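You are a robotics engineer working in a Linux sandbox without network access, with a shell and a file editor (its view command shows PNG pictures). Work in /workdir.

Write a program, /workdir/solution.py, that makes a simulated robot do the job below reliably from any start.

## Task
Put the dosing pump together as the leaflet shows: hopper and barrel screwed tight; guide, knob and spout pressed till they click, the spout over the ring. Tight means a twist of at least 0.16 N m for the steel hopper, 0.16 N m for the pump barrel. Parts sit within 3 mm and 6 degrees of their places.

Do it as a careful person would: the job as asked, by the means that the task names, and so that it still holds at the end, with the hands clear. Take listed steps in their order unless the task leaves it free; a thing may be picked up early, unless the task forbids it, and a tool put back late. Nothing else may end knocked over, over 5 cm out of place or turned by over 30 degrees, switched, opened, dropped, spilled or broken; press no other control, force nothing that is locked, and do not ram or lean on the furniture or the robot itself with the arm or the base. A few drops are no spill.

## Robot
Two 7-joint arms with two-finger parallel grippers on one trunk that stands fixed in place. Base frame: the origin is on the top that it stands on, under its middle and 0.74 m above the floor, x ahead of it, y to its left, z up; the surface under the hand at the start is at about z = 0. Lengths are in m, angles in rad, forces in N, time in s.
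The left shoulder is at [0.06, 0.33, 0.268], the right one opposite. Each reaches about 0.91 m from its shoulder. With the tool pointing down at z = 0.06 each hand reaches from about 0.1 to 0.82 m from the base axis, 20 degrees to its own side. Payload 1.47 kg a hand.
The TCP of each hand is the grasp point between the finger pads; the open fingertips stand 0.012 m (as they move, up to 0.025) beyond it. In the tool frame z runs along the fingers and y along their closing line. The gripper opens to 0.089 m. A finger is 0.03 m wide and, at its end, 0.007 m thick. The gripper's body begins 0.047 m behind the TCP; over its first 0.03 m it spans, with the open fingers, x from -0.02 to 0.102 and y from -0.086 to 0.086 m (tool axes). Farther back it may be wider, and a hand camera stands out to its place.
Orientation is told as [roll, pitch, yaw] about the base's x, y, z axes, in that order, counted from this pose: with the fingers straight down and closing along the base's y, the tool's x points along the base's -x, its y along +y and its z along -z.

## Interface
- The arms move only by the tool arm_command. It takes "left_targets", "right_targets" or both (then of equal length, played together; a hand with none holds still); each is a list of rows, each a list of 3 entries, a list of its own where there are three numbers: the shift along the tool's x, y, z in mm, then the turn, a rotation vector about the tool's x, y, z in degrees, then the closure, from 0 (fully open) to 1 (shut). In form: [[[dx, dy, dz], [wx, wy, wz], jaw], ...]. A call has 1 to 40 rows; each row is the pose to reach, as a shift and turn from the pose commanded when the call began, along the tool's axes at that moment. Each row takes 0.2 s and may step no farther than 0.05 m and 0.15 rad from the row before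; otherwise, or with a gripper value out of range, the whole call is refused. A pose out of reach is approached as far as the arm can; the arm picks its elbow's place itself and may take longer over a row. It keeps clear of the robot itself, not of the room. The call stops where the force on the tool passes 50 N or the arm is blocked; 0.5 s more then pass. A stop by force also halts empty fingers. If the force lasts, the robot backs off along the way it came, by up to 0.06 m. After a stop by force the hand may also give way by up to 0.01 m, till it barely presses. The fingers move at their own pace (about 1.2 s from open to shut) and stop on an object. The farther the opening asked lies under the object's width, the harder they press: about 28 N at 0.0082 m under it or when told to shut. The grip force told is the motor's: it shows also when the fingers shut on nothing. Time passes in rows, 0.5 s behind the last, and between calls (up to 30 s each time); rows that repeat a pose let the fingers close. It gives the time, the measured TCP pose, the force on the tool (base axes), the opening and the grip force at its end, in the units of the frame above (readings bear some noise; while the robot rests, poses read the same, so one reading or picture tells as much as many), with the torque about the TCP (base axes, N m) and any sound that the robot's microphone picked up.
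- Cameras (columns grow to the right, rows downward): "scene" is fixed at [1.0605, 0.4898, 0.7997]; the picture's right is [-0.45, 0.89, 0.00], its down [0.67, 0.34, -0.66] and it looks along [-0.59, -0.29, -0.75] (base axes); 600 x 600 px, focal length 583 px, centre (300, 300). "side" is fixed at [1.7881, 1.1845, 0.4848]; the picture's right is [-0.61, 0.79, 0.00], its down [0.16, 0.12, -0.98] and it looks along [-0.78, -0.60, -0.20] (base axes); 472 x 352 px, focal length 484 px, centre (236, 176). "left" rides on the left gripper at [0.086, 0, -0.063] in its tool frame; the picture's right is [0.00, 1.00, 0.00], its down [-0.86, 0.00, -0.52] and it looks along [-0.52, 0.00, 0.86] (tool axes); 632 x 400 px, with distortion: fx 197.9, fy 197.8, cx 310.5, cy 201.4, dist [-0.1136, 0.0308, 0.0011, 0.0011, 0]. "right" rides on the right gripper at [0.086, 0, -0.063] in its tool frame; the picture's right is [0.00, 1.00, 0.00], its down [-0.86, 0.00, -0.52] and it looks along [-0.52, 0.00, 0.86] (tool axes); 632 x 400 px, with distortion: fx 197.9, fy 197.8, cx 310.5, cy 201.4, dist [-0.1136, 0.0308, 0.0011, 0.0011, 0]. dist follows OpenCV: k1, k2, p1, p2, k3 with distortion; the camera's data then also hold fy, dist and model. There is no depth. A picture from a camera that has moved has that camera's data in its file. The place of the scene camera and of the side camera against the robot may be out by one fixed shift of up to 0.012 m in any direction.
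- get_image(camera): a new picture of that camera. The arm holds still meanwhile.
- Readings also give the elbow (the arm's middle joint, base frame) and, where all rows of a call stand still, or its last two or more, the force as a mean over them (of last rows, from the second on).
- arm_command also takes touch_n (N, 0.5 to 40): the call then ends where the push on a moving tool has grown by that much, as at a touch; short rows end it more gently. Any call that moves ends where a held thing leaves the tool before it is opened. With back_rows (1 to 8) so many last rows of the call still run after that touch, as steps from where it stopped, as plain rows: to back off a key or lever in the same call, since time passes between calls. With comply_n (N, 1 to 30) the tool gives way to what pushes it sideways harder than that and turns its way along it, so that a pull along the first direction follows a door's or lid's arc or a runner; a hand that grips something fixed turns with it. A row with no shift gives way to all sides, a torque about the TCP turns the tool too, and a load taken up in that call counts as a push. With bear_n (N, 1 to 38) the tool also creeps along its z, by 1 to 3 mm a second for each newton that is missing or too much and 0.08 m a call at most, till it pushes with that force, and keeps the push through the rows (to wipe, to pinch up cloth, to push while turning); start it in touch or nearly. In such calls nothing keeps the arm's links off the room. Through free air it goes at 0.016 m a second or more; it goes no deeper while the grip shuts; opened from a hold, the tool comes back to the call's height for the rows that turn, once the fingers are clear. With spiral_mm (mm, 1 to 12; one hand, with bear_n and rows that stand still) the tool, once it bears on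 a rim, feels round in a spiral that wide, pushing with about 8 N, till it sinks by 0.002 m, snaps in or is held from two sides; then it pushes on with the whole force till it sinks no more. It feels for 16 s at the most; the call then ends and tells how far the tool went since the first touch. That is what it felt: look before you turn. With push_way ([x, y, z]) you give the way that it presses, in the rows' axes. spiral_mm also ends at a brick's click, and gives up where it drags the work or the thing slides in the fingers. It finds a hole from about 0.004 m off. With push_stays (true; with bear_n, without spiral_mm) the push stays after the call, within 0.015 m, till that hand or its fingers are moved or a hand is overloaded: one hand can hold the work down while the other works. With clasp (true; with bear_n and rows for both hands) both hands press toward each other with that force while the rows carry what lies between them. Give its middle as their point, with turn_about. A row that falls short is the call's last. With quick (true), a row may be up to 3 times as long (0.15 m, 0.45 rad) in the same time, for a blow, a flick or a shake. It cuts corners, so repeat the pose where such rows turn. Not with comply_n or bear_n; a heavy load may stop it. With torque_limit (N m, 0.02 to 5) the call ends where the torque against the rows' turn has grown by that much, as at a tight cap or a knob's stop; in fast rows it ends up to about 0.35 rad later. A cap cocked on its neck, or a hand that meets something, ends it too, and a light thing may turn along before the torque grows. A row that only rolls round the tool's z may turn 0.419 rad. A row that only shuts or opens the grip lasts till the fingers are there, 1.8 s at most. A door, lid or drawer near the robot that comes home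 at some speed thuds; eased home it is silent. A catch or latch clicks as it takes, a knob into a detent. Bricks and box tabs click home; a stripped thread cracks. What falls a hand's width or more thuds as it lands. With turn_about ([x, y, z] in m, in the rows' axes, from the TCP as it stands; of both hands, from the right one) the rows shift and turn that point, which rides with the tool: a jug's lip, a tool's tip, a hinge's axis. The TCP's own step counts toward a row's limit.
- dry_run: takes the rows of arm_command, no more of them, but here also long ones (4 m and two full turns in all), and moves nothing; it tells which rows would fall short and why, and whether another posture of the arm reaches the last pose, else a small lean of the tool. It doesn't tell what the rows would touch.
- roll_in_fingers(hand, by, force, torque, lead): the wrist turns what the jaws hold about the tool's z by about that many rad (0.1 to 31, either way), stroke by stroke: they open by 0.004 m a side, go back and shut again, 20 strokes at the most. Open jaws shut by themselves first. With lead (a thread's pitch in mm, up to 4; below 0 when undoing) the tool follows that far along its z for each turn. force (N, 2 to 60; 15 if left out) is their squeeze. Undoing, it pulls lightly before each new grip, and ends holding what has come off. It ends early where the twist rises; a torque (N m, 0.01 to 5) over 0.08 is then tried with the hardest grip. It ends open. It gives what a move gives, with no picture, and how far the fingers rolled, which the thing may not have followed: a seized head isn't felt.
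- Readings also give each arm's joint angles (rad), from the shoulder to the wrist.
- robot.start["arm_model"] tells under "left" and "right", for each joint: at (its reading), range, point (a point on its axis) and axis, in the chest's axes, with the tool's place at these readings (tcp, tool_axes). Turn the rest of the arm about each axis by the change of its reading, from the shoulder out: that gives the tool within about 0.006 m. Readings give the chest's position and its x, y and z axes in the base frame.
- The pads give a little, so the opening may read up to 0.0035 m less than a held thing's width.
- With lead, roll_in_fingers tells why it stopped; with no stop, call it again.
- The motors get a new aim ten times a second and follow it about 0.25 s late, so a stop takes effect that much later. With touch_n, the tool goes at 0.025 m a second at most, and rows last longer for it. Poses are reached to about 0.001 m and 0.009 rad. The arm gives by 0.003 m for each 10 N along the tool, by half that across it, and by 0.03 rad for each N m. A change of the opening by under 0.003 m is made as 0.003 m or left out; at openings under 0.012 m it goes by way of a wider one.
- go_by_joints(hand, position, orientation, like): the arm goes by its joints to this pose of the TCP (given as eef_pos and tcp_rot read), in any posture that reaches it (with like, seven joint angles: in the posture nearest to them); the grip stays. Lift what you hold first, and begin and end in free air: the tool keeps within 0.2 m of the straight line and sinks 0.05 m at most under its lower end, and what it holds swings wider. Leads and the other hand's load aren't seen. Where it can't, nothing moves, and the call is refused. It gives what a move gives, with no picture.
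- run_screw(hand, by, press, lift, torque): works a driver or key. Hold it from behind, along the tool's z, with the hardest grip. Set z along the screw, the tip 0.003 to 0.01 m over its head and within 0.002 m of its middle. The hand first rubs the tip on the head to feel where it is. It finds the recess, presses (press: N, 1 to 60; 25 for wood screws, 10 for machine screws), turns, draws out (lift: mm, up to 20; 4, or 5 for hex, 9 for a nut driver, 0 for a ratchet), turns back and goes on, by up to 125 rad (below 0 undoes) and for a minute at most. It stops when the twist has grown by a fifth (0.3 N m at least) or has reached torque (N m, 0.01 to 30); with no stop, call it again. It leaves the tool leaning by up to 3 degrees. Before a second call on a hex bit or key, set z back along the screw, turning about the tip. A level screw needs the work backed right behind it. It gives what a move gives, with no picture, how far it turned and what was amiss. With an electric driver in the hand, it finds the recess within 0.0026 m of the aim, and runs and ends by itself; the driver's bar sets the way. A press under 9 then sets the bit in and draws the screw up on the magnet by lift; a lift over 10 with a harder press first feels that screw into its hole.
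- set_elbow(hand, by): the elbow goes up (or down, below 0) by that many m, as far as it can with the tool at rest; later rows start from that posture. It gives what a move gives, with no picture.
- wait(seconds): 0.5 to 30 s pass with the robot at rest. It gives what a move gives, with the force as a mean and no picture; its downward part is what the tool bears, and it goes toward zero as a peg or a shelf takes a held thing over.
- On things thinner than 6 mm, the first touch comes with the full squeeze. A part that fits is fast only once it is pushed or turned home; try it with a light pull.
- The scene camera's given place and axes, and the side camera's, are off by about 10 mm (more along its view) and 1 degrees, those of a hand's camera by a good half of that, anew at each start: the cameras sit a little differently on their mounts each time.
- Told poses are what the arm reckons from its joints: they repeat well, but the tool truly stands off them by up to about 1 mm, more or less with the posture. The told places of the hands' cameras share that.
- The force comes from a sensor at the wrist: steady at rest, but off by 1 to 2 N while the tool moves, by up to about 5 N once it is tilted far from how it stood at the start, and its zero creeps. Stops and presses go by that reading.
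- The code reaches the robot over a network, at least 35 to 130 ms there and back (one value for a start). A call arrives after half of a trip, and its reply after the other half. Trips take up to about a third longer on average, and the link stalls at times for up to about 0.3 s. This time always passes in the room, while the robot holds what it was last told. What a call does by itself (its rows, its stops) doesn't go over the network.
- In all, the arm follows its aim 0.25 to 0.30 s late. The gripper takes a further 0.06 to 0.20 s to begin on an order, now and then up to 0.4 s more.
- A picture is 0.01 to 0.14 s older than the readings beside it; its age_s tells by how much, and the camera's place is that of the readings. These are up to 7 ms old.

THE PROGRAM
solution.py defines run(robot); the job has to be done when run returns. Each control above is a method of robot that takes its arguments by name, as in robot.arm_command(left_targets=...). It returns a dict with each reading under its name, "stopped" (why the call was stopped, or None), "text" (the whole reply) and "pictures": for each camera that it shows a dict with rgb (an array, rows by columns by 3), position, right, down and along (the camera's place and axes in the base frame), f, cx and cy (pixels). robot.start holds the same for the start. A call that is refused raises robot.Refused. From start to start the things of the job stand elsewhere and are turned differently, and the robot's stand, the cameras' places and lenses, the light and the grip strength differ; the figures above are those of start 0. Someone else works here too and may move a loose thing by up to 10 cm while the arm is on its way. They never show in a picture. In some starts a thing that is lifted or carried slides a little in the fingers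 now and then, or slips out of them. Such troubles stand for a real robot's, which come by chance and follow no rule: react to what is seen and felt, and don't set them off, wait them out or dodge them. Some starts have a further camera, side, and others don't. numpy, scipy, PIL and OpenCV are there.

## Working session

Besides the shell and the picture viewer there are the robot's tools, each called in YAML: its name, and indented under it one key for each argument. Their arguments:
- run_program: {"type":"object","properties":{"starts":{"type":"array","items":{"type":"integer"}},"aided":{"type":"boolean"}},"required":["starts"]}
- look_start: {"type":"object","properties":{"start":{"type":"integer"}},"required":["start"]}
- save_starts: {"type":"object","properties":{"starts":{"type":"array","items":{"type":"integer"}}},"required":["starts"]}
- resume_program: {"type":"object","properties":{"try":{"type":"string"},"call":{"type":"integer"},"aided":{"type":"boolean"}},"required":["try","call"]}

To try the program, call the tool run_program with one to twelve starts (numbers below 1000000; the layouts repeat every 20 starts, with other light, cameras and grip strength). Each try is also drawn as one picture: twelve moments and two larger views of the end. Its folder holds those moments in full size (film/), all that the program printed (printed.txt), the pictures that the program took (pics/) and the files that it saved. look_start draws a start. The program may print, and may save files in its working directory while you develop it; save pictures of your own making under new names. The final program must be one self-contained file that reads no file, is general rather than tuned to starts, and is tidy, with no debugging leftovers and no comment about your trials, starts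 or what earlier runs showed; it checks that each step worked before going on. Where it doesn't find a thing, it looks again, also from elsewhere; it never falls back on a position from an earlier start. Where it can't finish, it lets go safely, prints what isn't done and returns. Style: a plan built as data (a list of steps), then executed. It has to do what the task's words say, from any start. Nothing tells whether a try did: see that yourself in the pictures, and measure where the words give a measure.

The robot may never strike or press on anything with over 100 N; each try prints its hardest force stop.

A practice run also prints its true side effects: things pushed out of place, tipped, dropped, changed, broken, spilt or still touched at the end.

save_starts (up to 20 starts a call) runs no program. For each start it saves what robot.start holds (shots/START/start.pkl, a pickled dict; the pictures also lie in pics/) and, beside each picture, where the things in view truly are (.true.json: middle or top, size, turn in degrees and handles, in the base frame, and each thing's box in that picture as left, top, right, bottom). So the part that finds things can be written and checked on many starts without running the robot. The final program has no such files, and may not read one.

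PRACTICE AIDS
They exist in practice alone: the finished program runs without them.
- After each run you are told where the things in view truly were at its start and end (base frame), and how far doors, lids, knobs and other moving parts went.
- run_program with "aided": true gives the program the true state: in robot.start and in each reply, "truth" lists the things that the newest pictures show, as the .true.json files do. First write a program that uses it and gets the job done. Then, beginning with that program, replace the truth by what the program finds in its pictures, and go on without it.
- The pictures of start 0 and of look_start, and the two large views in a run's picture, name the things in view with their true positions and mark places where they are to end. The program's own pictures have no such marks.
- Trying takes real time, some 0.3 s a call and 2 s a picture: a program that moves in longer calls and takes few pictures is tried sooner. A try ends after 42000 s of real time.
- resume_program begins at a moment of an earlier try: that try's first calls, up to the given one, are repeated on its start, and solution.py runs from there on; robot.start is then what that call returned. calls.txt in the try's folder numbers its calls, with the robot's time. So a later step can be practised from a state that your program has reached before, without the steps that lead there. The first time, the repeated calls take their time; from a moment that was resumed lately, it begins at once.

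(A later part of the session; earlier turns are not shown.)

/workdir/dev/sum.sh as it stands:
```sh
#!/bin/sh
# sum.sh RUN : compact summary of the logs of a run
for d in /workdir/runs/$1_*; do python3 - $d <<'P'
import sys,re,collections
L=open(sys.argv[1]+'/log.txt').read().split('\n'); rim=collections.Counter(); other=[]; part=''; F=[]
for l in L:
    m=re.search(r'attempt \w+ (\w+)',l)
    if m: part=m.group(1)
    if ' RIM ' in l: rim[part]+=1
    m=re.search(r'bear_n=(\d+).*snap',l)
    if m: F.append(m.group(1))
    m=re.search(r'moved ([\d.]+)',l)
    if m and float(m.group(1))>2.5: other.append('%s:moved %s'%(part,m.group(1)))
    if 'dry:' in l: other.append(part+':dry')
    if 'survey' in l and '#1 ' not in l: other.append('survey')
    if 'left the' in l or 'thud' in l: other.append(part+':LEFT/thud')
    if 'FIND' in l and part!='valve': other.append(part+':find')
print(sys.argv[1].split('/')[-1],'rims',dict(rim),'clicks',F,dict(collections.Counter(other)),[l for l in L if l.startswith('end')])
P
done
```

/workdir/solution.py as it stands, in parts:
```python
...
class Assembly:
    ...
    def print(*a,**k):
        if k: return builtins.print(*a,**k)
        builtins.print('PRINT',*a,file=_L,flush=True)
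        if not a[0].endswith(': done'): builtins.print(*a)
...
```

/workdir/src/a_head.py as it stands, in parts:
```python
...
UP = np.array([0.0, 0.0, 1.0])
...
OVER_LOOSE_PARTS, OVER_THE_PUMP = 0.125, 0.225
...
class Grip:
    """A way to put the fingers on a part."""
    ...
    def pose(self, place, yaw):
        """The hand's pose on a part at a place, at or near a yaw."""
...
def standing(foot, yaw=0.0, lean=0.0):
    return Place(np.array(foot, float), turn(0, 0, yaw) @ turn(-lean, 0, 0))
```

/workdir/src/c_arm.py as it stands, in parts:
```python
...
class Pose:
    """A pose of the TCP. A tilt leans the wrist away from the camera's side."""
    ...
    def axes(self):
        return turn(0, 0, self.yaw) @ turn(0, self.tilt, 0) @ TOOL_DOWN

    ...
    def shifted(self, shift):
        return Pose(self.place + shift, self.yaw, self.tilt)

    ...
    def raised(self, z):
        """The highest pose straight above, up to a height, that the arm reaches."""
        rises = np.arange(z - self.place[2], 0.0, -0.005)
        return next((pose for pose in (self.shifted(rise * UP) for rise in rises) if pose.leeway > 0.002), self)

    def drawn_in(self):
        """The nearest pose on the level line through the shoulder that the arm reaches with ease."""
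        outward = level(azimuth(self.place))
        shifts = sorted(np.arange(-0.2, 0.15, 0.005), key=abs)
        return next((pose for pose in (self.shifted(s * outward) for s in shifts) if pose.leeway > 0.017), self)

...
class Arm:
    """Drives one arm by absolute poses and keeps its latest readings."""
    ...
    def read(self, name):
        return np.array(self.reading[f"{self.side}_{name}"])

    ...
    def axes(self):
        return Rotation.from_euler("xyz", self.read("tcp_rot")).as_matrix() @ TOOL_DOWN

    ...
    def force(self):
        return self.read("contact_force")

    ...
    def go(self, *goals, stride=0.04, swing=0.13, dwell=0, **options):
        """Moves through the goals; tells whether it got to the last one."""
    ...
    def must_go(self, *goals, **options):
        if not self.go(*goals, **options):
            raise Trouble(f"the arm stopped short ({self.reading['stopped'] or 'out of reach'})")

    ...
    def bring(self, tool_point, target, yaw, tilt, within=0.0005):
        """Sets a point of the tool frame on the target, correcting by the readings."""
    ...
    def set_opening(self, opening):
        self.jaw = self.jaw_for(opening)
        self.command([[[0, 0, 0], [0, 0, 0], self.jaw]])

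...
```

run_program:
  starts: [48,46,51,54,42,43,44,45]
  aided: true

```text
start 48: the program ran to its end; ended at 694 s after 393 calls; force stops 0; side effects: none; picture: runs/036_start48/film.png
truly, at the start (base frame, m): dosing pump base middle [0.449, 0.204, 0.045], turned 4.0 degrees; inlet valve middle [0.622, 0.295, 0.018], turned -165.0 degrees; pump piston middle [0.275, 0.17, 0.056], turned 180.0 degrees; hopper lid middle [0.704, 0.301, 0.018], turned -165.0 degrees; steel hopper middle [0.725, 0.198, 0.053], turned -165.0 degrees; pump barrel middle [0.195, 0.17, 0.042], turned 180.0 degrees; rod guide middle [0.277, 0.235, 0.012], turned 180.0 degrees; piston knob middle [0.277, 0.302, 0.016], turned 180.0 degrees; filling spout middle [0.2, 0.298, 0.052], turned -180.0 degrees; dosing pump leaflet middle [0.564, -0.095, 0.133], turned 175.0 degrees; washed pump tray middle [0.235, 0.23, 0.02], turned 180.0 degrees
truly, at the end (base frame, m): dosing pump base middle [0.449, 0.205, 0.045], turned 4.0 degrees; inlet valve middle [0.386, 0.219, 0.092], turned 174.0 degrees; pump piston middle [0.456, 0.225, 0.13], turned -138.0 degrees; hopper lid middle [0.385, 0.22, 0.183], turned 178.0 degrees; steel hopper middle [0.385, 0.22, 0.127], turned -163.0 degrees; pump barrel middle [0.455, 0.225, 0.116], turned 0.0 degrees; rod guide middle [0.455, 0.225, 0.152], turned -124.0 degrees; piston knob middle [0.456, 0.225, 0.186], turned -48.0 degrees; filling spout middle [0.514, 0.207, 0.091], turned 3.0 degrees; washed hopper tray middle [0.682, 0.244, 0.006], turned -165.0 degrees; washed pump tray middle [0.235, 0.23, 0.02], turned 180.0 degrees; dosing pump leaflet middle [0.564, -0.095, 0.133], turned 175.0 degrees

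start 46: the program ran to its end; ended at 676 s after 411 calls; force stops 0; side effects: none; picture: runs/036_start46/film.png
truly, at the start (base frame, m): dosing pump base middle [0.561, 0.224, 0.045], turned -102.0 degrees; inlet valve middle [0.694, 0.313, 0.018], turned -179.0 degrees; pump piston middle [0.334, 0.162, 0.056], turned -172.0 degrees; hopper lid middle [0.774, 0.3, 0.018], turned -179.0 degrees; steel hopper middle [0.771, 0.195, 0.053], turned -179.0 degrees; pump barrel middle [0.254, 0.151, 0.042], turned -172.0 degrees; rod guide middle [0.327, 0.227, 0.012], turned -172.0 degrees; piston knob middle [0.317, 0.293, 0.016], turned -172.0 degrees; filling spout middle [0.241, 0.278, 0.052], turned -172.0 degrees; dosing pump leaflet middle [0.464, -0.112, 0.133], turned -176.0 degrees; washed pump tray middle [0.286, 0.216, 0.02], turned -172.0 degrees
truly, at the end (base frame, m): dosing pump base middle [0.561, 0.224, 0.045], turned -102.0 degrees; inlet valve middle [0.594, 0.279, 0.092], turned 179.0 degrees; pump piston middle [0.579, 0.212, 0.13], turned 118.0 degrees; hopper lid middle [0.594, 0.28, 0.183], turned -178.0 degrees; steel hopper middle [0.594, 0.28, 0.127], turned -163.0 degrees; pump barrel middle [0.579, 0.212, 0.116], turned 138.0 degrees; rod guide middle [0.579, 0.212, 0.152], turned 130.0 degrees; piston knob middle [0.579, 0.212, 0.186], turned 95.0 degrees; filling spout middle [0.544, 0.16, 0.091], turned -102.0 degrees; dosing pump leaflet middle [0.464, -0.112, 0.133], turned -176.0 degrees; washed pump tray middle [0.285, 0.216, 0.02], turned -172.0 degrees; washed hopper tray middle [0.74, 0.249, 0.006], turned -179.0 degrees

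start 51: the program ran to its end; ended at 760 s after 449 calls; force stops 0; side effects: none; picture: runs/036_start51/film.png
truly, at the start (base frame, m): dosing pump base middle [0.549, 0.169, 0.045], turned -69.0 degrees; inlet valve middle [0.718, 0.289, 0.018], turned -176.0 degrees; pump piston middle [0.33, 0.164, 0.056], turned -175.0 degrees; hopper lid middle [0.799, 0.279, 0.018], turned -176.0 degrees; steel hopper middle [0.8, 0.174, 0.053], turned -176.0 degrees; pump barrel middle [0.25, 0.157, 0.042], turned -175.0 degrees; rod guide middle [0.326, 0.229, 0.012], turned -175.0 degrees; piston knob middle [0.32, 0.296, 0.016], turned -175.0 degrees; filling spout middle [0.244, 0.285, 0.052], turned -175.0 degrees; dosing pump leaflet middle [0.583, -0.085, 0.133], turned 176.0 degrees; washed pump tray middle [0.285, 0.221, 0.02], turned -175.0 degrees
truly, at the end (base frame, m): dosing pump base middle [0.548, 0.171, 0.045], turned -68.0 degrees; inlet valve middle [0.544, 0.235, 0.092], turned 48.0 degrees; pump piston middle [0.57, 0.171, 0.13], turned 148.0 degrees; hopper lid middle [0.544, 0.235, 0.183], turned 177.0 degrees; steel hopper middle [0.543, 0.236, 0.127], turned -165.0 degrees; pump barrel middle [0.57, 0.171, 0.116], turned 170.0 degrees; rod guide middle [0.57, 0.171, 0.152], turned 160.0 degrees; piston knob middle [0.57, 0.171, 0.186], turned 126.0 degrees; filling spout middle [0.571, 0.109, 0.091], turned -68.0 degrees; dosing pump leaflet middle [0.583, -0.085, 0.133], turned 176.0 degrees; washed hopper tray middle [0.767, 0.227, 0.006], turned -176.0 degrees; washed pump tray middle [0.284, 0.221, 0.02], turned -175.0 degrees

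start 54: the program ran to its end; ended at 775 s after 448 calls; force stops 0; side effects: none; picture: runs/036_start54/film.png
truly, at the start (base frame, m): dosing pump base middle [0.517, 0.195, 0.045], turned -59.0 degrees; inlet valve middle [0.7, 0.322, 0.018], turned -173.0 degrees; pump piston middle [0.329, 0.164, 0.056], turned -175.0 degrees; hopper lid middle [0.781, 0.316, 0.018], turned -173.0 degrees; steel hopper middle [0.789, 0.211, 0.053], turned -173.0 degrees; pump barrel middle [0.25, 0.158, 0.042], turned -175.0 degrees; rod guide middle [0.326, 0.229, 0.012], turned -175.0 degrees; piston knob middle [0.321, 0.296, 0.016], turned -175.0 degrees; filling spout middle [0.244, 0.286, 0.052], turned -175.0 degrees; dosing pump leaflet middle [0.456, -0.073, 0.133], turned -178.0 degrees; washed pump tray middle [0.285, 0.221, 0.02], turned -175.0 degrees
truly, at the end (base frame, m): dosing pump base middle [0.517, 0.195, 0.045], turned -59.0 degrees; inlet valve middle [0.503, 0.258, 0.092], turned -179.0 degrees; pump piston middle [0.539, 0.198, 0.13], turned 156.0 degrees; hopper lid middle [0.504, 0.259, 0.183], turned 179.0 degrees; steel hopper middle [0.503, 0.258, 0.127], turned -164.0 degrees; pump barrel middle [0.539, 0.198, 0.116], turned 176.0 degrees; rod guide middle [0.539, 0.198, 0.152], turned 167.0 degrees; piston knob middle [0.539, 0.198, 0.186], turned 133.0 degrees; filling spout middle [0.548, 0.137, 0.091], turned -61.0 degrees; dosing pump leaflet middle [0.456, -0.073, 0.133], turned -178.0 degrees; washed pump tray middle [0.285, 0.221, 0.02], turned -176.0 degrees; washed hopper tray middle [0.753, 0.263, 0.006], turned -173.0 degrees

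start 42: the program ran to its end; ended at 651 s after 374 calls; force stops 0; side effects: none; picture: runs/036_start42/film.png
truly, at the start (base frame, m): dosing pump base middle [0.506, 0.285, 0.045], turned 144.0 degrees; inlet valve middle [0.712, 0.292, 0.018], turned -178.0 degrees; pump piston middle [0.325, 0.17, 0.056], turned 180.0 degrees; hopper lid middle [0.793, 0.281, 0.018], turned -178.0 degrees; steel hopper middle [0.792, 0.175, 0.053], turned -178.0 degrees; pump barrel middle [0.245, 0.17, 0.042], turned 180.0 degrees; rod guide middle [0.327, 0.235, 0.012], turned 180.0 degrees; piston knob middle [0.327, 0.302, 0.016], turned 180.0 degrees; filling spout middle [0.25, 0.298, 0.052], turned -180.0 degrees; dosing pump leaflet middle [0.414, -0.06, 0.133], turned 174.0 degrees; washed pump tray middle [0.285, 0.23, 0.02], turned 180.0 degrees
truly, at the end (base frame, m): dosing pump base middle [0.506, 0.285, 0.045], turned 144.0 degrees; inlet valve middle [0.545, 0.232, 0.092], turned 177.0 degrees; pump piston middle [0.488, 0.273, 0.13], turned -4.0 degrees; hopper lid middle [0.545, 0.232, 0.183], turned 175.0 degrees; steel hopper middle [0.545, 0.232, 0.127], turned -169.0 degrees; pump barrel middle [0.488, 0.273, 0.116], turned 15.0 degrees; rod guide middle [0.488, 0.273, 0.152], turned 17.0 degrees; piston knob middle [0.488, 0.273, 0.186], turned -74.0 degrees; filling spout middle [0.454, 0.326, 0.091], turned 145.0 degrees; washed pump tray middle [0.285, 0.23, 0.02], turned 180.0 degrees; dosing pump leaflet middle [0.414, -0.06, 0.133], turned 174.0 degrees

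start 43: the program ran to its end; ended at 654 s after 384 calls; force stops 1, the hardest at 56 N; side effects: none; picture: runs/036_start43/film.png
truly, at the start (base frame, m): dosing pump base middle [0.539, 0.261, 0.045], turned 80.0 degrees; inlet valve middle [0.732, 0.305, 0.018], turned 168.0 degrees; pump piston middle [0.325, 0.17, 0.056], turned 180.0 degrees; hopper lid middle [0.807, 0.274, 0.018], turned 168.0 degrees; steel hopper middle [0.78, 0.172, 0.053], turned 168.0 degrees; pump barrel middle [0.245, 0.17, 0.042], turned 180.0 degrees; rod guide middle [0.327, 0.235, 0.012], turned 180.0 degrees; piston knob middle [0.327, 0.302, 0.016], turned 180.0 degrees; filling spout middle [0.25, 0.298, 0.052], turned -180.0 degrees; dosing pump leaflet middle [0.616, -0.08, 0.133], turned 170.0 degrees; washed pump tray middle [0.285, 0.23, 0.02], turned 180.0 degrees
truly, at the end (base frame, m): dosing pump base middle [0.539, 0.261, 0.045], turned 80.0 degrees; inlet valve middle [0.508, 0.204, 0.092], turned 153.0 degrees; pump piston middle [0.521, 0.273, 0.13], turned -70.0 degrees; hopper lid middle [0.509, 0.204, 0.183], turned 156.0 degrees; steel hopper middle [0.508, 0.204, 0.127], turned 171.0 degrees; pump barrel middle [0.521, 0.272, 0.116], turned -51.0 degrees; rod guide middle [0.521, 0.272, 0.152], turned -50.0 degrees; piston knob middle [0.521, 0.273, 0.186], turned -93.0 degrees; filling spout middle [0.554, 0.325, 0.091], turned 80.0 degrees; washed pump tray middle [0.285, 0.23, 0.02], turned -180.0 degrees; washed hopper tray middle [0.762, 0.232, 0.006], turned 168.0 degrees

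start 44: the program ran to its end; ended at 229 s after 126 calls; force stops 0; side effects: none; picture: runs/036_start44/film.png
truly, at the start (base frame, m): dosing pump base middle [0.516, 0.222, 0.045], turned 114.0 degrees; inlet valve middle [0.736, 0.317, 0.018], turned 175.0 degrees; pump piston middle [0.325, 0.17, 0.056], turned 180.0 degrees; hopper lid middle [0.815, 0.295, 0.018], turned 175.0 degrees; steel hopper middle [0.801, 0.191, 0.053], turned 175.0 degrees; pump barrel middle [0.245, 0.17, 0.042], turned 180.0 degrees; rod guide middle [0.327, 0.235, 0.012], turned 180.0 degrees; piston knob middle [0.327, 0.302, 0.016], turned 180.0 degrees; filling spout middle [0.25, 0.298, 0.052], turned 180.0 degrees; dosing pump leaflet middle [0.45, -0.075, 0.133], turned -172.0 degrees; washed pump tray middle [0.285, 0.23, 0.02], turned 180.0 degrees
truly, at the end (base frame, m): dosing pump base middle [0.516, 0.222, 0.045], turned 114.0 degrees; inlet valve middle [0.524, 0.157, 0.092], turned 149.0 degrees; pump piston middle [0.325, 0.17, 0.056], turned 180.0 degrees; hopper lid middle [0.815, 0.295, 0.018], turned 175.0 degrees; steel hopper middle [0.644, 0.26, 0.029], turned 124.0 degrees; pump barrel middle [0.245, 0.17, 0.042], turned 180.0 degrees; rod guide middle [0.327, 0.235, 0.012], turned 180.0 degrees; piston knob middle [0.327, 0.302, 0.016], turned 180.0 degrees; filling spout middle [0.25, 0.298, 0.052], turned 180.0 degrees; washed pump tray middle [0.285, 0.23, 0.02], turned 180.0 degrees; dosing pump leaflet middle [0.45, -0.075, 0.133], turned -172.0 degrees; washed hopper tray middle [0.776, 0.248, 0.006], turned 175.0 degrees
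steel hopper: the arm stopped short (stopped in row 11 (left hand): the held thing left the tool; the commanded pose is now the measured one)
steel hopper: the steel hopper is not where it was
steel hopper: the steel hopper is nowhere to be seen
steel hopper: the steel hopper is nowhere to be seen
steel hopper: the steel hopper is nowhere to be seen
Not done: steel hopper, hopper lid, pump barrel, pump piston, rod guide, piston knob, filling spout (the steel hopper is nowhere to be seen)

start 45: the program ran to its end; ended at 616 s after 362 calls; force stops 0; side effects: none; picture: runs/036_start45/film.png
truly, at the start (base frame, m): dosing pump base middle [0.503, 0.235, 0.045], turned -111.0 degrees; inlet valve middle [0.737, 0.29, 0.018], turned -179.0 degrees; pump piston middle [0.329, 0.157, 0.056], turned -177.0 degrees; hopper lid middle [0.818, 0.277, 0.018], turned -179.0 degrees; steel hopper middle [0.815, 0.172, 0.053], turned -179.0 degrees; pump barrel middle [0.249, 0.153, 0.042], turned -177.0 degrees; rod guide middle [0.328, 0.222, 0.012], turned -177.0 degrees; piston knob middle [0.325, 0.289, 0.016], turned -177.0 degrees; filling spout middle [0.248, 0.281, 0.052], turned -177.0 degrees; dosing pump leaflet middle [0.473, -0.084, 0.133], turned 178.0 degrees; washed pump tray middle [0.286, 0.215, 0.02], turned -177.0 degrees
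truly, at the end (base frame, m): dosing pump base middle [0.503, 0.235, 0.045], turned -111.0 degrees; inlet valve middle [0.544, 0.286, 0.092], turned 180.0 degrees; pump piston middle [0.52, 0.22, 0.13], turned 105.0 degrees; hopper lid middle [0.544, 0.285, 0.183], turned -180.0 degrees; steel hopper middle [0.544, 0.286, 0.127], turned -162.0 degrees; pump barrel middle [0.519, 0.221, 0.116], turned 125.0 degrees; rod guide middle [0.519, 0.221, 0.152], turned 116.0 degrees; piston knob middle [0.52, 0.22, 0.186], turned 81.0 degrees; filling spout middle [0.477, 0.174, 0.091], turned -111.0 degrees; washed pump tray middle [0.286, 0.215, 0.02], turned -177.0 degrees; dosing pump leaflet middle [0.473, -0.084, 0.133], turned 178.0 degrees; washed hopper tray middle [0.784, 0.226, 0.006], turned -179.0 degrees
```

```bash
cd /workdir; dev/sum.sh 036; awk '/attempt steel/{f=1} f' runs/036_start44/log.txt | cut -c1-230 | head -40
```

```text
036_start42 rims {'guide': 1, 'spout': 3} clicks ['25', '25', '10'] {'hopper:find': 1, 'barrel:find': 1, 'piston:find': 2, 'guide:find': 1} ['end calls 374 t 650.9 cpu 90']
036_start43 rims {'spout': 2} clicks ['25', '31', '18'] {'hopper:find': 1, 'barrel:find': 1, 'piston:find': 1, 'spout:moved 2.7': 1} ['end calls 384 t 653.6 cpu 82']
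036_start44 rims {} clicks [] {'hopper:LEFT/thud': 2, 'hopper:find': 4, 'survey': 3} ['end calls 126 t 228.7 cpu 73']
036_start45 rims {'spout': 2} clicks ['18', '38', '25'] {} ['end calls 362 t 616.1 cpu 76']
036_start46 rims {'guide': 6, 'knob': 1, 'spout': 2} clicks ['38', '31', '31'] {} ['end calls 411 t 676.1 cpu 81']
036_start48 rims {'guide': 3, 'spout': 2} clicks ['31', '31', '18'] {'piston:find': 1, 'spout:find': 1} ['end calls 393 t 693.5 cpu 85']
036_start51 rims {'hopper': 9, 'spout': 6} clicks ['25', '25', '18'] {'valve:moved 62.2': 1, 'valve:moved 25.0': 1} ['end calls 449 t 760.1 cpu 79']
036_start54 rims {'valve': 2, 'piston': 2, 'guide': 8, 'knob': 4} clicks ['25', '38', '18'] {'hopper:find': 1, 'piston:find': 1} ['end calls 448 t 774.5 cpu 161']
#47 attempt steel hopper
    grip tilt 0.25 None swivel 0.00
    elbow [0.28, 0.32, 0.47] [-0.03, 0.65, 0.29, 1.44, -0.23, 0.83, 0.13]
     follow 1 [800.9, 189.6, 4.0] y0.0 share 0.74
    spot steel hopper pic 15 moved 0.4 TRUE [801.0, 191.0] y175.0 t0 z[4.0, 102.0]
     follow 1 [800.1, 189.7, 4.0] y0.0 share 0.73
     follow 2 [800.6, 189.6, 4.0] y0.0 share 0.71
    spot steel hopper pic 16 moved 0.3 TRUE [801.0, 191.0] y175.0 t0 z[4.0, 102.0]
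#53 take 
   #55 t110 touch_=6 p [805.4, 188.7, 93.8] rot [0.0, 0.26, 2.96] F [-0.1, 0.3, -0.1] Tz 0.01 w88.5   
    weight 1.80 TRUE [801.0, 190.0] y175.0 t0 z[34.0, 132.0]
#57 carry 
   #59 t116  p [544.0, 186.5, 315.0] rot [-0.0, 0.26, 2.84] F [-0.2, 0.2, 0.1] Tz 0.00 w12.9 foot [539.3, 188.1, 224.8] w 11 (left hand): the held thing left ['heard: thud']
PRINT steel hopper: the arm stopped short (stopped in row 11 (left hand): the held thing left the tool; the commanded pose is now the measured one)
#59 recover 
#61 attempt steel hopper
    grip tilt 0.25 None swivel 0.00
    elbow [0.28, 0.32, 0.47] [-0.02, 0.65, 0.28, 1.45, -0.22, 0.82, 0.13]
     follow 1 [801.5, 188.2, 4.0] y0.1 share 0.02
     FIND [713.4, 247.7, 4.0] y0.0  share 0.25
PRINT steel hopper: the steel hopper is not where it was
#65 recover 
#66 attempt steel hopper
#66 survey 
     FIND [889.1, 470.7, 4.0] y-0.0  share 0.25
     follow 9 [813.8, 294.4, 4.0] y-0.0 share 0.59
     follow 9 [244.8, 170.1, 4.0] y-0.0 share 0.58
     follow 9 [324.7, 170.1, 4.0] y0.0 share 0.68
     follow 9 [327.0, 235.1, 4.0] y0.0 share 0.83
     follow 9 [327.2, 301.9, 4.0] y-0.0 share 0.73
     follow 9 [250.3, 274.9, 24.5] y-180.0 share 0.65
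     follow 9 [515.6, 221.4, 0.0] y114.2 share 0.61
PRINT steel hopper: the steel hopper is nowhere to be seen
#84 recover 
#85 attempt steel hopper
#85 survey 
     FIND [131.6, 83.1, 4.0] y0.0  share 0.29
     follow 9 [814.6, 294.3, 4.0] y-0.0 share 0.59
     follow 9 [244.4, 169.8, 4.0] y-0.0 share 0.59
     follow 9 [324.5, 169.9, 4.0] y-0.0 share 0.68
```

View /workdir/runs/036_start44/film.png

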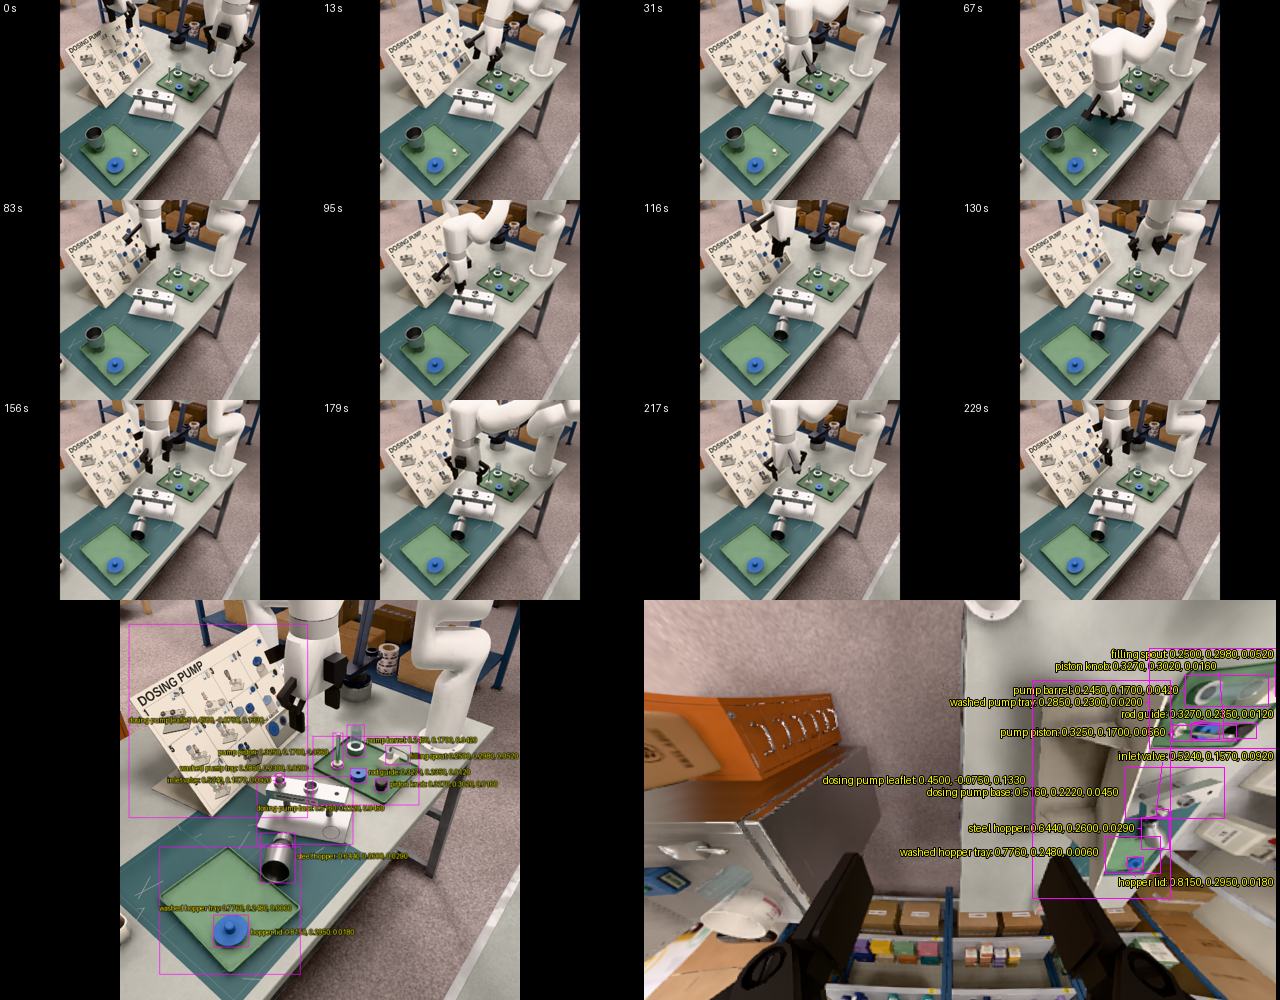

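```bash
cd /workdir; sed -n '53,61p' runs/036_start44/calls.txt; cat src/a_head.py src/b_sight.py src/c_arm.py src/b_zeyes.py src/d_task.py > solution.py; cat >> solution.py <<'E'

def run(robot):
    arm=Arm(robot,'left',robot.start); arm.jaw=1.0
    def show():
        t=arm.reading.get('truth') or []; t=t['things'] if isinstance(t,dict) else t
        h=[x for x in t if x['name']=='steel hopper']
        rel=np.round(1000*arm.axes.T@(np.array(h[0]['centre'])-arm.place),0).tolist() if h else None
        print('t%.1f'%arm.reading['clock'],np.round(arm.place*1000).tolist(),'w%.1f'%(1000*arm.width),'ff',arm.read('finger_force'),'Fz',arm.force[2],rel,h and h[0]['tilt'],(arm.reading.get('stopped') or '')[30:60])
    show()
    a=arm.aim; hang=0.09
    way=arm.way([a.raised(OVER_LOOSE_PARTS+hang),Pose(np.array([.70,.21,.315]),a.yaw,a.tilt).drawn_in(),Pose(np.array([.5,.17,.315]),2.8,a.tilt)],0.04,0.13)
    for p in way:
        ok=arm.go(p); show()
        if not ok: break
E
```

```text
53 106.5 s get_image
54 107.7 s arm_command
55 109.5 s arm_command
56 111.6 s arm_command
57 113.2 s arm_command
58 113.3 s dry_run
59 116.2 s arm_command
60 118.0 s arm_command
61 119.2 s arm_command
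```

resume_program:
  try: "036_start44"
  call: 58
  aided: true

```text
start 44: the program ran to its end; ended at 131 s after 18 calls; force stops 0; side effects: none; picture: runs/037_start44/film.png
truly, at the start (base frame, m): dosing pump base middle [0.516, 0.222, 0.045], turned 114.0 degrees; inlet valve middle [0.736, 0.317, 0.018], turned 175.0 degrees; pump piston middle [0.325, 0.17, 0.056], turned 180.0 degrees; hopper lid middle [0.815, 0.295, 0.018], turned 175.0 degrees; steel hopper middle [0.801, 0.191, 0.053], turned 175.0 degrees; pump barrel middle [0.245, 0.17, 0.042], turned 180.0 degrees; rod guide middle [0.327, 0.235, 0.012], turned 180.0 degrees; piston knob middle [0.327, 0.302, 0.016], turned 180.0 degrees; filling spout middle [0.25, 0.298, 0.052], turned 180.0 degrees; dosing pump leaflet middle [0.45, -0.075, 0.133], turned -172.0 degrees; washed pump tray middle [0.285, 0.23, 0.02], turned 180.0 degrees
truly, at the end (base frame, m): dosing pump base middle [0.516, 0.222, 0.045], turned 114.0 degrees; inlet valve middle [0.524, 0.157, 0.092], turned 149.0 degrees; pump piston middle [0.325, 0.17, 0.056], turned 180.0 degrees; hopper lid middle [0.815, 0.295, 0.018], turned 175.0 degrees; steel hopper middle [0.767, 0.22, 0.034], turned 116.0 degrees; pump barrel middle [0.245, 0.17, 0.042], turned 180.0 degrees; rod guide middle [0.327, 0.235, 0.012], turned 180.0 degrees; piston knob middle [0.327, 0.302, 0.016], turned 180.0 degrees; filling spout middle [0.25, 0.298, 0.052], turned 180.0 degrees; washed hopper tray middle [0.776, 0.248, 0.006], turned 175.0 degrees; dosing pump leaflet middle [0.45, -0.075, 0.133], turned -172.0 degrees
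t113.3 [806.0, 188.0, 124.0] w58.9 ff 27.7 Fz -1.9 [-15.0, -1.0, 38.0] 0 
t115.1 [806.0, 189.0, 155.0] w58.9 ff 27.5 Fz -2.1 [-15.0, -1.0, 39.0] 1 
t115.9 [805.0, 188.0, 178.0] w58.9 ff 27.5 Fz -3.8 [-14.0, -1.0, 39.0] 1 
t117.5 [806.0, 188.0, 209.0] w58.9 ff 28.2 Fz -2.3 [-15.0, -1.0, 38.0] 1 
t118.3 [778.0, 194.0, 232.0] w58.1 ff 25.5 Fz -3.9 [-16.0, -1.0, 39.0] 0 
t119.2 [751.0, 199.0, 257.0] w58.1 ff 26.5 Fz -3.5 [-16.0, -1.0, 39.0] 0 
t120.1 [726.0, 204.0, 290.0] w58.1 ff 26.5 Fz -1.3 [-16.0, -0.0, 39.0] 0 
t121.1 [700.0, 210.0, 316.0] w58.1 ff 26.7 Fz -1.0 [-16.0, -0.0, 39.0] 0 
t122.0 [696.0, 209.0, 314.0] w58.1 ff 25.9 Fz -2.0 [-15.0, -1.0, 39.0] 0 
t122.8 [692.0, 208.0, 315.0] w58.1 ff 25.9 Fz -1.9 [-15.0, -1.0, 39.0] 0 
t124.4 [687.0, 207.0, 316.0] w58.1 ff 26.2 Fz -2.1 [-16.0, -1.0, 39.0] 0 
t125.4 [683.0, 207.0, 316.0] w58.1 ff 25.8 Fz -1.8 [-15.0, -1.0, 38.0] 0 
t126.2 [679.0, 206.0, 316.0] w58.1 ff 26.4 Fz -2.2 [-15.0, -1.0, 40.0] 0 
t127.2 [675.0, 205.0, 316.0] w58.1 ff 26.1 Fz -2.0 [-15.0, -1.0, 39.0] 0 
t128.0 [670.0, 204.0, 316.0] w58.1 ff 26.4 Fz -1.9 [-14.0, -1.0, 39.0] 0 
t129.0 [667.0, 203.0, 316.0] w58.1 ff 26.3 Fz -1.7 [-14.0, -0.0, 39.0] 0 
t129.8 [662.0, 202.0, 316.0] w58.1 ff 26.2 Fz -1.7 [-15.0, -1.0, 39.0] 0 
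t130.6 [658.0, 201.0, 317.0] w56.6 ff 0.6 Fz 0.0 [-69.0, 15.0, 235.0] 18 
t131.2 [657.0, 201.0, 317.0] w19.1 ff 1.4 Fz 0.2 [-13.0, 89.0, 289.0] 78 the held thing left the tool;
```

```bash
cd /workdir; cat src/a_head.py src/b_sight.py src/c_arm.py src/b_zeyes.py src/d_task.py > solution.py; cat >> solution.py <<'E'

def run(robot):
    arm=Arm(robot,'left',robot.start)
    def show():
        t=arm.reading.get('truth') or []; t=t['things'] if isinstance(t,dict) else t
        h=[x for x in t if x['name']=='steel hopper']
        rel=np.round(1000*arm.axes.T@(np.array(h[0]['centre'])-arm.place),0).tolist() if h else None
        print('t%.1f'%arm.reading['clock'],np.round(arm.place*1000).tolist(),'w%.1f'%(1000*arm.width),'ff',arm.read('finger_force'),rel,h and (h[0]['tilt'],h[0]['yaw']),(arm.reading.get('stopped') or '')[30:60])
    g=Grip(0.059, 0.089, 0.078, 0.012,0.25,None,0.0); pose=g.pose(standing([.8006,.1896,.004]),arm.aim.yaw)
    arm.bring(np.zeros(3), pose.place + 0.03 * UP, pose.yaw, pose.tilt)
    arm.go(arm.aim.shifted(-0.03 * UP), touch_n=6); arm.set_opening(0); show()
    arm.must_go(arm.aim.shifted(0.03 * UP), stride=0.01, dwell=2)
    show()
    a=arm.aim; hang=0.09
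    way=arm.way([a.raised(OVER_LOOSE_PARTS+hang),Pose(np.array([.70,.21,.315]),a.yaw,a.tilt),Pose(np.array([.5,.17,.315]),a.yaw,a.tilt)],0.03,0.13)
    for p in way:
        ok=arm.go(p); show()
        if not ok: break
E
```

```text
(no output)
```

resume_program:
  try: "036_start44"
  call: 53
  aided: true

```text
start 44: the program ran to its end; ended at 130 s after 19 calls; force stops 0; side effects: none; picture: runs/038_start44/film.png
truly, at the start (base frame, m): dosing pump base middle [0.516, 0.222, 0.045], turned 114.0 degrees; inlet valve middle [0.736, 0.317, 0.018], turned 175.0 degrees; pump piston middle [0.325, 0.17, 0.056], turned 180.0 degrees; hopper lid middle [0.815, 0.295, 0.018], turned 175.0 degrees; steel hopper middle [0.801, 0.191, 0.053], turned 175.0 degrees; pump barrel middle [0.245, 0.17, 0.042], turned 180.0 degrees; rod guide middle [0.327, 0.235, 0.012], turned 180.0 degrees; piston knob middle [0.327, 0.302, 0.016], turned 180.0 degrees; filling spout middle [0.25, 0.298, 0.052], turned 180.0 degrees; dosing pump leaflet middle [0.45, -0.075, 0.133], turned -172.0 degrees; washed pump tray middle [0.285, 0.23, 0.02], turned 180.0 degrees
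truly, at the end (base frame, m): dosing pump base middle [0.516, 0.222, 0.045], turned 114.0 degrees; inlet valve middle [0.524, 0.157, 0.092], turned 149.0 degrees; pump piston middle [0.325, 0.17, 0.056], turned 180.0 degrees; hopper lid middle [0.815, 0.295, 0.018], turned 175.0 degrees; steel hopper middle [0.646, 0.123, 0.033], turned -169.0 degrees; pump barrel middle [0.245, 0.17, 0.042], turned 180.0 degrees; rod guide middle [0.327, 0.235, 0.012], turned 180.0 degrees; piston knob middle [0.327, 0.302, 0.016], turned 180.0 degrees; filling spout middle [0.25, 0.298, 0.052], turned 180.0 degrees; washed hopper tray middle [0.776, 0.248, 0.006], turned 175.0 degrees; dosing pump leaflet middle [0.45, -0.075, 0.133], turned -172.0 degrees
t114.5 [799.0, 190.0, 94.0] w58.9 ff 27.4 [-8.0, -1.0, 40.0] (0, 175.0) 
t116.1 [799.0, 190.0, 124.0] w58.9 ff 27.4 [-8.0, -0.0, 40.0] (0, 175.0) 
t117.7 [799.0, 190.0, 145.0] w58.9 ff 28.0 [-8.0, -1.0, 39.0] (0, 175.0) 
t118.6 [798.0, 190.0, 168.0] w58.9 ff 27.5 [-7.0, -1.0, 40.0] (0, 175.0) 
t120.2 [798.0, 190.0, 192.0] w58.9 ff 28.0 [-8.0, -1.0, 40.0] (0, 175.0) 
t121.0 [798.0, 190.0, 211.0] w58.9 ff 27.5 [-8.0, -1.0, 40.0] (0, 175.0) 
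t122.6 [778.0, 194.0, 234.0] w58.1 ff 26.4 [-9.0, -1.0, 41.0] (1, 179.0) 
t123.6 [759.0, 197.0, 254.0] w58.1 ff 26.4 [-8.0, -1.0, 40.0] (1, 179.0) 
t124.5 [740.0, 201.0, 274.0] w58.1 ff 26.4 [-8.0, -1.0, 40.0] (1, 179.0) 
t125.5 [720.0, 205.0, 294.0] w58.1 ff 26.7 [-8.0, -1.0, 40.0] (1, 179.0) 
t127.1 [700.0, 209.0, 314.0] w58.1 ff 26.0 [-9.0, -1.0, 40.0] (1, 179.0) 
t128.1 [671.0, 203.0, 314.0] w58.1 ff 26.1 [-9.0, -1.0, 40.0] (1, 179.0) 
t128.9 [643.0, 198.0, 314.0] w56.2 ff 1.4 [-64.0, 29.0, 254.0] (23, -174.0) 
t129.6 [636.0, 196.0, 313.0] w18.3 ff 1.3 [-46.0, 73.0, 279.0] (82, -168.0) the held thing left the tool;
```

```bash
cd /workdir; grep -n -B8 -A8 "passed\|50 N\|F \[[^]]*, [4-9][0-9]\.[0-9]\]" runs/036_start43/log.txt | cut -c1-210 | head -50; echo =====; awk '/attempt steel/{f=1} /screw/{if(f)exit} f' runs/036_start51/log.txt | grep -v "touch_=3" | cut -c1-170
```

```text
=====
#55 attempt steel hopper
    grip tilt 0.25 None swivel 0.00
    elbow [0.27, 0.28, 0.47] [0.28, 0.64, -0.09, 1.44, 0.08, 0.82, -0.05]
     follow 1 [799.5, 172.3, 4.0] y0.0 share 0.87
    spot steel hopper pic 18 moved 0.7 TRUE [800.0, 174.0] y-176.0 t0 z[4.0, 102.0]
     follow 1 [799.9, 172.1, 4.0] y0.0 share 0.81
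     follow 2 [799.7, 172.2, 4.0] y0.0 share 0.82
    spot steel hopper pic 19 moved 0.2 TRUE [800.0, 174.0] y-176.0 t0 z[4.0, 102.0]
#61 take 
   #64 t125 touch_=6 p [804.9, 170.7, 93.3] rot [0.0, 0.25, 2.93] F [-0.3, 0.0, -0.1] Tz 0.01 w88.8   
    weight 2.00 TRUE [800.0, 173.0] y-176.0 t0 z[34.0, 132.0]
#66 carry 
     rise -0.3 share 0.59 TRUE [481.0, 247.0] y-175.0 t0 z[224.0, 322.0]
     follow 1 [548.8, 169.4, 0.0] y-69.3 share 0.44
    spot pump base pic 20 moved 1.3 TRUE [549.0, 169.0] y-69.0 t0 z[0.0, 90.0]
     rise -5.7 share 0.45 TRUE [547.0, 234.0] y-176.0 t2 z[110.0, 211.0]
     follow 1 [548.0, 168.8, 0.0] y-69.1 share 0.63
     follow 2 [548.2, 168.9, 0.0] y-69.2 share 0.50
    spot pump base pic 21 moved 0.9 TRUE [549.0, 169.0] y-69.0 t0 z[0.0, 90.0]
#75 lower 
    RIM steel hopper [545.2, 234.0, 90.3] seat [544.8, 234.0, 84.0] TRUE [547.0, 234.0] y-176.0 t2 z[89.0, 190.0]
     rise -5.5 share 0.50 TRUE [547.0, 234.0] y-176.0 t2 z[89.0, 190.0]
     follow 1 [547.8, 168.7, 0.0] y-69.1 share 0.66
     follow 3 [548.0, 168.8, 0.0] y-69.1 share 0.54
    spot pump base pic 22 moved 0.3 TRUE [549.0, 169.0] y-69.0 t0 z[0.0, 90.0]
    RIM steel hopper [544.7, 233.0, 90.8] seat [544.6, 233.9, 84.0] TRUE [546.0, 234.0] y-176.0 t2 z[89.0, 190.0]
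    RIM steel hopper [543.5, 233.6, 90.4] seat [544.6, 233.9, 84.0] TRUE [545.0, 234.0] y-176.0 t2 z[89.0, 189.0]
    RIM steel hopper [544.2, 234.8, 90.5] seat [544.6, 233.9, 84.0] TRUE [546.0, 235.0] y-176.0 t2 z[89.0, 190.0]
    RIM steel hopper [544.8, 235.3, 90.6] seat [544.6, 233.9, 84.0] TRUE [546.0, 235.0] y-176.0 t1 z[90.0, 189.0]
     rise -3.2 share 0.49 TRUE [546.0, 235.0] y-176.0 t1 z[90.0, 189.0]
     follow 1 [547.8, 168.5, 0.0] y-69.1 share 0.66
     follow 3 [548.0, 168.7, 0.0] y-69.1 share 0.54
    spot pump base pic 23 moved 0.1 TRUE [549.0, 169.0] y-69.0 t0 z[0.0, 90.0]
    RIM steel hopper [543.7, 234.5, 86.9] seat [544.6, 233.8, 84.0] TRUE [544.0, 235.0] y-176.0 t0 z[84.0, 182.0]
    RIM steel hopper [542.1, 235.4, 87.2] seat [544.6, 233.8, 84.0] TRUE [543.0, 236.0] y-176.0 t0 z[84.0, 182.0]
    RIM steel hopper [543.4, 234.0, 88.7] seat [544.6, 233.8, 84.0] TRUE [544.0, 235.0] y-176.0 t1 z[85.0, 185.0]
    RIM steel hopper [542.4, 234.9, 87.5] seat [544.6, 233.8, 84.0] TRUE [543.0, 236.0] y-176.0 t0 z[84.0, 182.0]
     rise -6.3 share 0.62 TRUE [543.0, 236.0] y-176.0 t0 z[84.0, 182.0]
     follow 1 [547.4, 170.1, 0.0] y-67.7 share 0.68
     follow 3 [547.7, 170.0, 0.0] y-68.6 share 0.46
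    spot pump base pic 24 moved 2.0 TRUE [548.0, 171.0] y-68.0 t0 z[0.0, 90.0]
```

```bash
cd /workdir; grep "RIM\|DOWN\|mount\|gauge" runs/036_start54/log.txt | cut -c1-150; grep "RIM\|DOWN" runs/036_start46/log.txt | grep "guide" | cut -c1-150;  grep "RIM\|DOWN" runs/030_start37/log.txt | grep "guide" | cut -c1-150
```

```text
  mount [0.1, 6.0, 0.4, -7.3, -5.3, 1.7]
  mount [0.1, 6.0, 0.4, -7.3, -5.3, 1.7]
    RIM inlet valve [503.6, 258.4, 87.2] seat [503.2, 258.2, 78.0] TRUE [504.0, 258.0] y179.0 t0 z[87.0, 115.0]
    RIM inlet valve [503.8, 258.4, 87.8] seat [503.2, 258.0, 78.0] TRUE [504.0, 258.0] y179.0 t0 z[88.0, 116.0]
    DOWN inlet valve [502.7, 258.4, 79.9] seat [503.2, 258.0, 78.0] TRUE [503.0, 258.0] y179.0 t0 z[80.0, 108.0]
    DOWN steel hopper [503.2, 258.6, 84.4] seat [503.4, 258.5, 84.0] TRUE [503.0, 258.0] y-174.0 t0 z[84.0, 182.0]
    DOWN hopper lid [503.3, 258.7, 169.3] seat [503.5, 258.2, 169.5] TRUE [503.0, 259.0] y179.0 t0 z[169.0, 197.0]
    DOWN pump barrel [539.1, 198.1, 84.4] seat [539.3, 198.4, 84.0] TRUE [539.0, 198.0] y167.0 t0 z[84.0, 159.0]
    RIM pump piston [539.3, 198.5, 150.8] seat [539.6, 198.3, 78.0] TRUE [540.0, 198.0] y157.0 t0 z[151.0, 255.0]
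    RIM pump piston [539.2, 198.1, 150.9] seat [539.6, 198.3, 78.0] TRUE [540.0, 198.0] y157.0 t1 z[151.0, 255.0]
    DOWN pump piston [539.0, 198.7, 78.2] seat [539.6, 198.3, 78.0] TRUE [539.0, 199.0] y157.0 t0 z[78.0, 182.0]
    RIM rod guide [539.8, 198.1, 152.7] seat [539.3, 198.2, 146.0] TRUE [540.0, 198.0] y168.0 t2 z[152.0, 168.0]
    RIM rod guide [539.3, 197.3, 151.8] seat [539.2, 198.3, 146.0] TRUE [539.0, 197.0] y168.0 t2 z[151.0, 168.0]
    RIM rod guide [539.9, 196.1, 152.1] seat [539.2, 198.3, 146.0] TRUE [540.0, 196.0] y168.0 t4 z[151.0, 169.0]
    RIM rod guide [539.8, 197.6, 152.0] seat [539.2, 198.3, 146.0] TRUE [540.0, 197.0] y168.0 t4 z[150.0, 169.0]
    RIM rod guide [540.1, 197.8, 153.0] seat [539.2, 198.3, 146.0] TRUE [540.0, 198.0] y168.0 t4 z[151.0, 170.0]
    RIM rod guide [541.1, 197.1, 152.8] seat [539.3, 198.3, 146.0] TRUE [541.0, 197.0] y168.0 t4 z[151.0, 170.0]
    RIM rod guide [540.4, 195.8, 152.4] seat [539.3, 198.3, 146.0] TRUE [540.0, 196.0] y168.0 t4 z[151.0, 169.0]
    RIM rod guide [539.4, 196.9, 151.6] seat [539.3, 198.3, 146.0] TRUE [539.0, 197.0] y168.0 t4 z[150.0, 168.0]
    DOWN rod guide [538.5, 198.0, 146.7] seat [539.3, 198.3, 146.0] TRUE [538.0, 198.0] y168.0 t4 z[145.0, 163.0]
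    RIM piston knob [540.0, 198.0, 179.7] seat [539.2, 198.3, 175.0] TRUE [540.0, 198.0] y133.0 t0 z[180.0, 204.0]
    RIM piston knob [540.3, 197.3, 180.0] seat [539.2, 198.3, 175.0] TRUE [540.0, 198.0] y133.0 t1 z[180.0, 204.0]
    RIM piston knob [539.2, 199.6, 181.0] seat [539.2, 198.3, 175.0] TRUE [539.0, 200.0] y133.0 t0 z[181.0, 205.0]
    RIM piston knob [540.5, 198.0, 180.7] seat [539.2, 198.3, 175.0] TRUE [540.0, 198.0] y133.0 t0 z[181.0, 205.0]
    DOWN piston knob [539.1, 197.9, 175.4] seat [539.2, 198.3, 175.0] TRUE [539.0, 198.0] y133.0 t1 z[175.0, 200.0]
    DOWN filling spout [568.5, 147.7, 64.9] seat [568.7, 148.1, 65.0] TRUE [549.0, 136.0] y-59.0 t1 z[65.0, 120.0]
    RIM rod guide [579.5, 211.8, 152.7] seat [579.5, 211.1, 146.0] TRUE [579.0, 212.0] y130.0 t0 z[153.0, 168.0]
    RIM rod guide [579.5, 210.4, 152.7] seat [579.4, 211.1, 146.0] TRUE [580.0, 211.0] y130.0 t0 z[153.0, 168.0]
    RIM rod guide [581.0, 210.3, 153.4] seat [579.4, 211.1, 146.0] TRUE [581.0, 211.0] y130.0 t0 z[153.0, 168.0]
    RIM rod guide [578.6, 209.4, 153.7] seat [579.4, 211.1, 146.0] TRUE [579.0, 210.0] y130.0 t0 z[153.0, 169.0]
    RIM rod guide [579.7, 211.8, 152.7] seat [579.4, 211.1, 146.0] TRUE [580.0, 213.0] y130.0 t0 z[153.0, 168.0]
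    RIM rod guide [580.1, 211.2, 153.3] seat [579.5, 211.1, 146.0] TRUE [580.0, 212.0] y130.0 t0 z[153.0, 168.0]
    DOWN rod guide [578.8, 211.0, 146.1] seat [579.5, 211.1, 146.0] TRUE [579.0, 212.0] y130.0 t0 z[146.0, 161.0]
    RIM rod guide [508.8, 255.0, 151.7] seat [508.2, 254.6, 146.0] TRUE [509.0, 255.0] y-40.0 t1 z[152.0, 168.0]
    RIM rod guide [508.7, 255.2, 151.3] seat [508.3, 254.5, 146.0] TRUE [509.0, 255.0] y-40.0 t2 z[151.0, 168.0]
    RIM rod guide [508.9, 256.2, 151.9] seat [508.3, 254.5, 146.0] TRUE [509.0, 256.0] y-40.0 t3 z[151.0, 169.0]
    RIM rod guide [507.9, 255.2, 151.2] seat [508.3, 254.5, 146.0] TRUE [508.0, 255.0] y-40.0 t3 z[150.0, 168.0]
    RIM rod guide [508.3, 255.9, 151.1] seat [508.3, 254.5, 146.0] TRUE [508.0, 256.0] y-40.0 t5 z[150.0, 169.0]
    RIM rod guide [507.9, 256.9, 152.1] seat [508.2, 254.5, 146.0] TRUE [508.0, 257.0] y-40.0 t4 z[151.0, 170.0]
    RIM rod guide [507.7, 254.4, 150.6] seat [508.2, 254.5, 146.0] TRUE [508.0, 254.0] y-40.0 t4 z[149.0, 168.0]
    RIM rod guide [507.6, 254.2, 152.4] seat [508.2, 254.5, 146.0] TRUE [508.0, 254.0] y-41.0 t4 z[151.0, 170.0]
    RIM rod guide [506.6, 254.7, 153.0] seat [508.2, 254.5, 146.0] TRUE [507.0, 255.0] y-41.0 t4 z[152.0, 170.0]
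    DOWN rod guide [508.6, 254.1, 146.0] seat [508.2, 254.5, 146.0] TRUE [509.0, 254.0] y-41.0 t3 z[145.0, 163.0]
```

```bash
cd /workdir; awk '/attempt rod guide/{f=1} f' runs/036_start43/log.txt | grep -v "follow\|spot\|elbow" | cut -c1-200 | grep -n "bear_n\|^#\|PRINT\|t[0-9]*  p" | head -50
```

```text
1:#249 attempt rod guide
3:#256 take 
6:#263 carry 
9:#274 lower 
12:#278 press 
13:#278 inspect 
16:   #284 t512 bear_n=10 comply=2 p [522.2, 272.7, 186.2] rot [0.0, -0.0, -1.75] F [-1.6, -0.4, 9.5] Tz 0.01 w16.7   
17:   #285 t514 bear_n=18 comply=2 p [522.2, 272.6, 186.0] rot [0.01, 0.0, -1.75] F [-2.4, 0.2, 18.2] Tz 0.01 w16.7   
18:   #286 t516 bear_n=25 comply=2 p [522.1, 272.6, 185.0] rot [0.0, 0.0, -1.75] F [-0.8, 0.6, 23.7] Tz -0.02 w17.3   ['heard: snap']
20:#289 inspect 
22:PRINT rod guide: done
23:#290 attempt piston knob
25:#296 take 
28:#302 carry 
31:#309 lower 
34:#312 press 
35:#312 inspect 
38:   #322 t566 bear_n=10 comply=2 p [522.5, 272.6, 224.0] rot [0.01, 0.0, -1.75] F [-1.4, -0.4, 9.0] Tz 0.00 w0.0   
39:   #323 t568 bear_n=18 comply=2 p [522.4, 272.5, 223.8] rot [0.01, 0.0, -1.75] F [-1.1, -0.2, 17.1] Tz 0.00 w0.0   
40:   #324 t569 bear_n=25 comply=2 p [521.9, 272.6, 223.7] rot [0.02, 0.01, -1.75] F [0.0, -0.4, 23.7] Tz 0.01 w0.0   
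41:   #325 t571 bear_n=31 comply=2 p [521.7, 272.2, 222.6] rot [0.02, 0.01, -1.75] F [-1.6, -0.1, 30.0] Tz 0.01 w0.0   ['heard: snap']
43:#329 inspect 
45:PRINT piston knob: done
46:#330 attempt filling spout
48:#336 take 
51:#344 carry 
52:#353 lower 
59:#366 press 
60:#366 inspect 
63:   #377 t644 bear_n=10 comply=2 p [519.3, 332.5, 126.1] rot [0.0, 0.6, 2.97] F [-0.5, -0.2, 11.4] Tz 0.00 w6.5   
64:   #378 t646 bear_n=18 comply=2 p [517.5, 332.5, 124.0] rot [0.0, 0.62, 2.96] F [-6.4, 0.4, 7.7] Tz -0.04 w6.5  w 6 (left hand): the force on the too ['heard: snap', 'stops so far: 1, the hardest at 5
65:#381 inspect 
67:PRINT filling spout: done
68:#383 withdraw 
```

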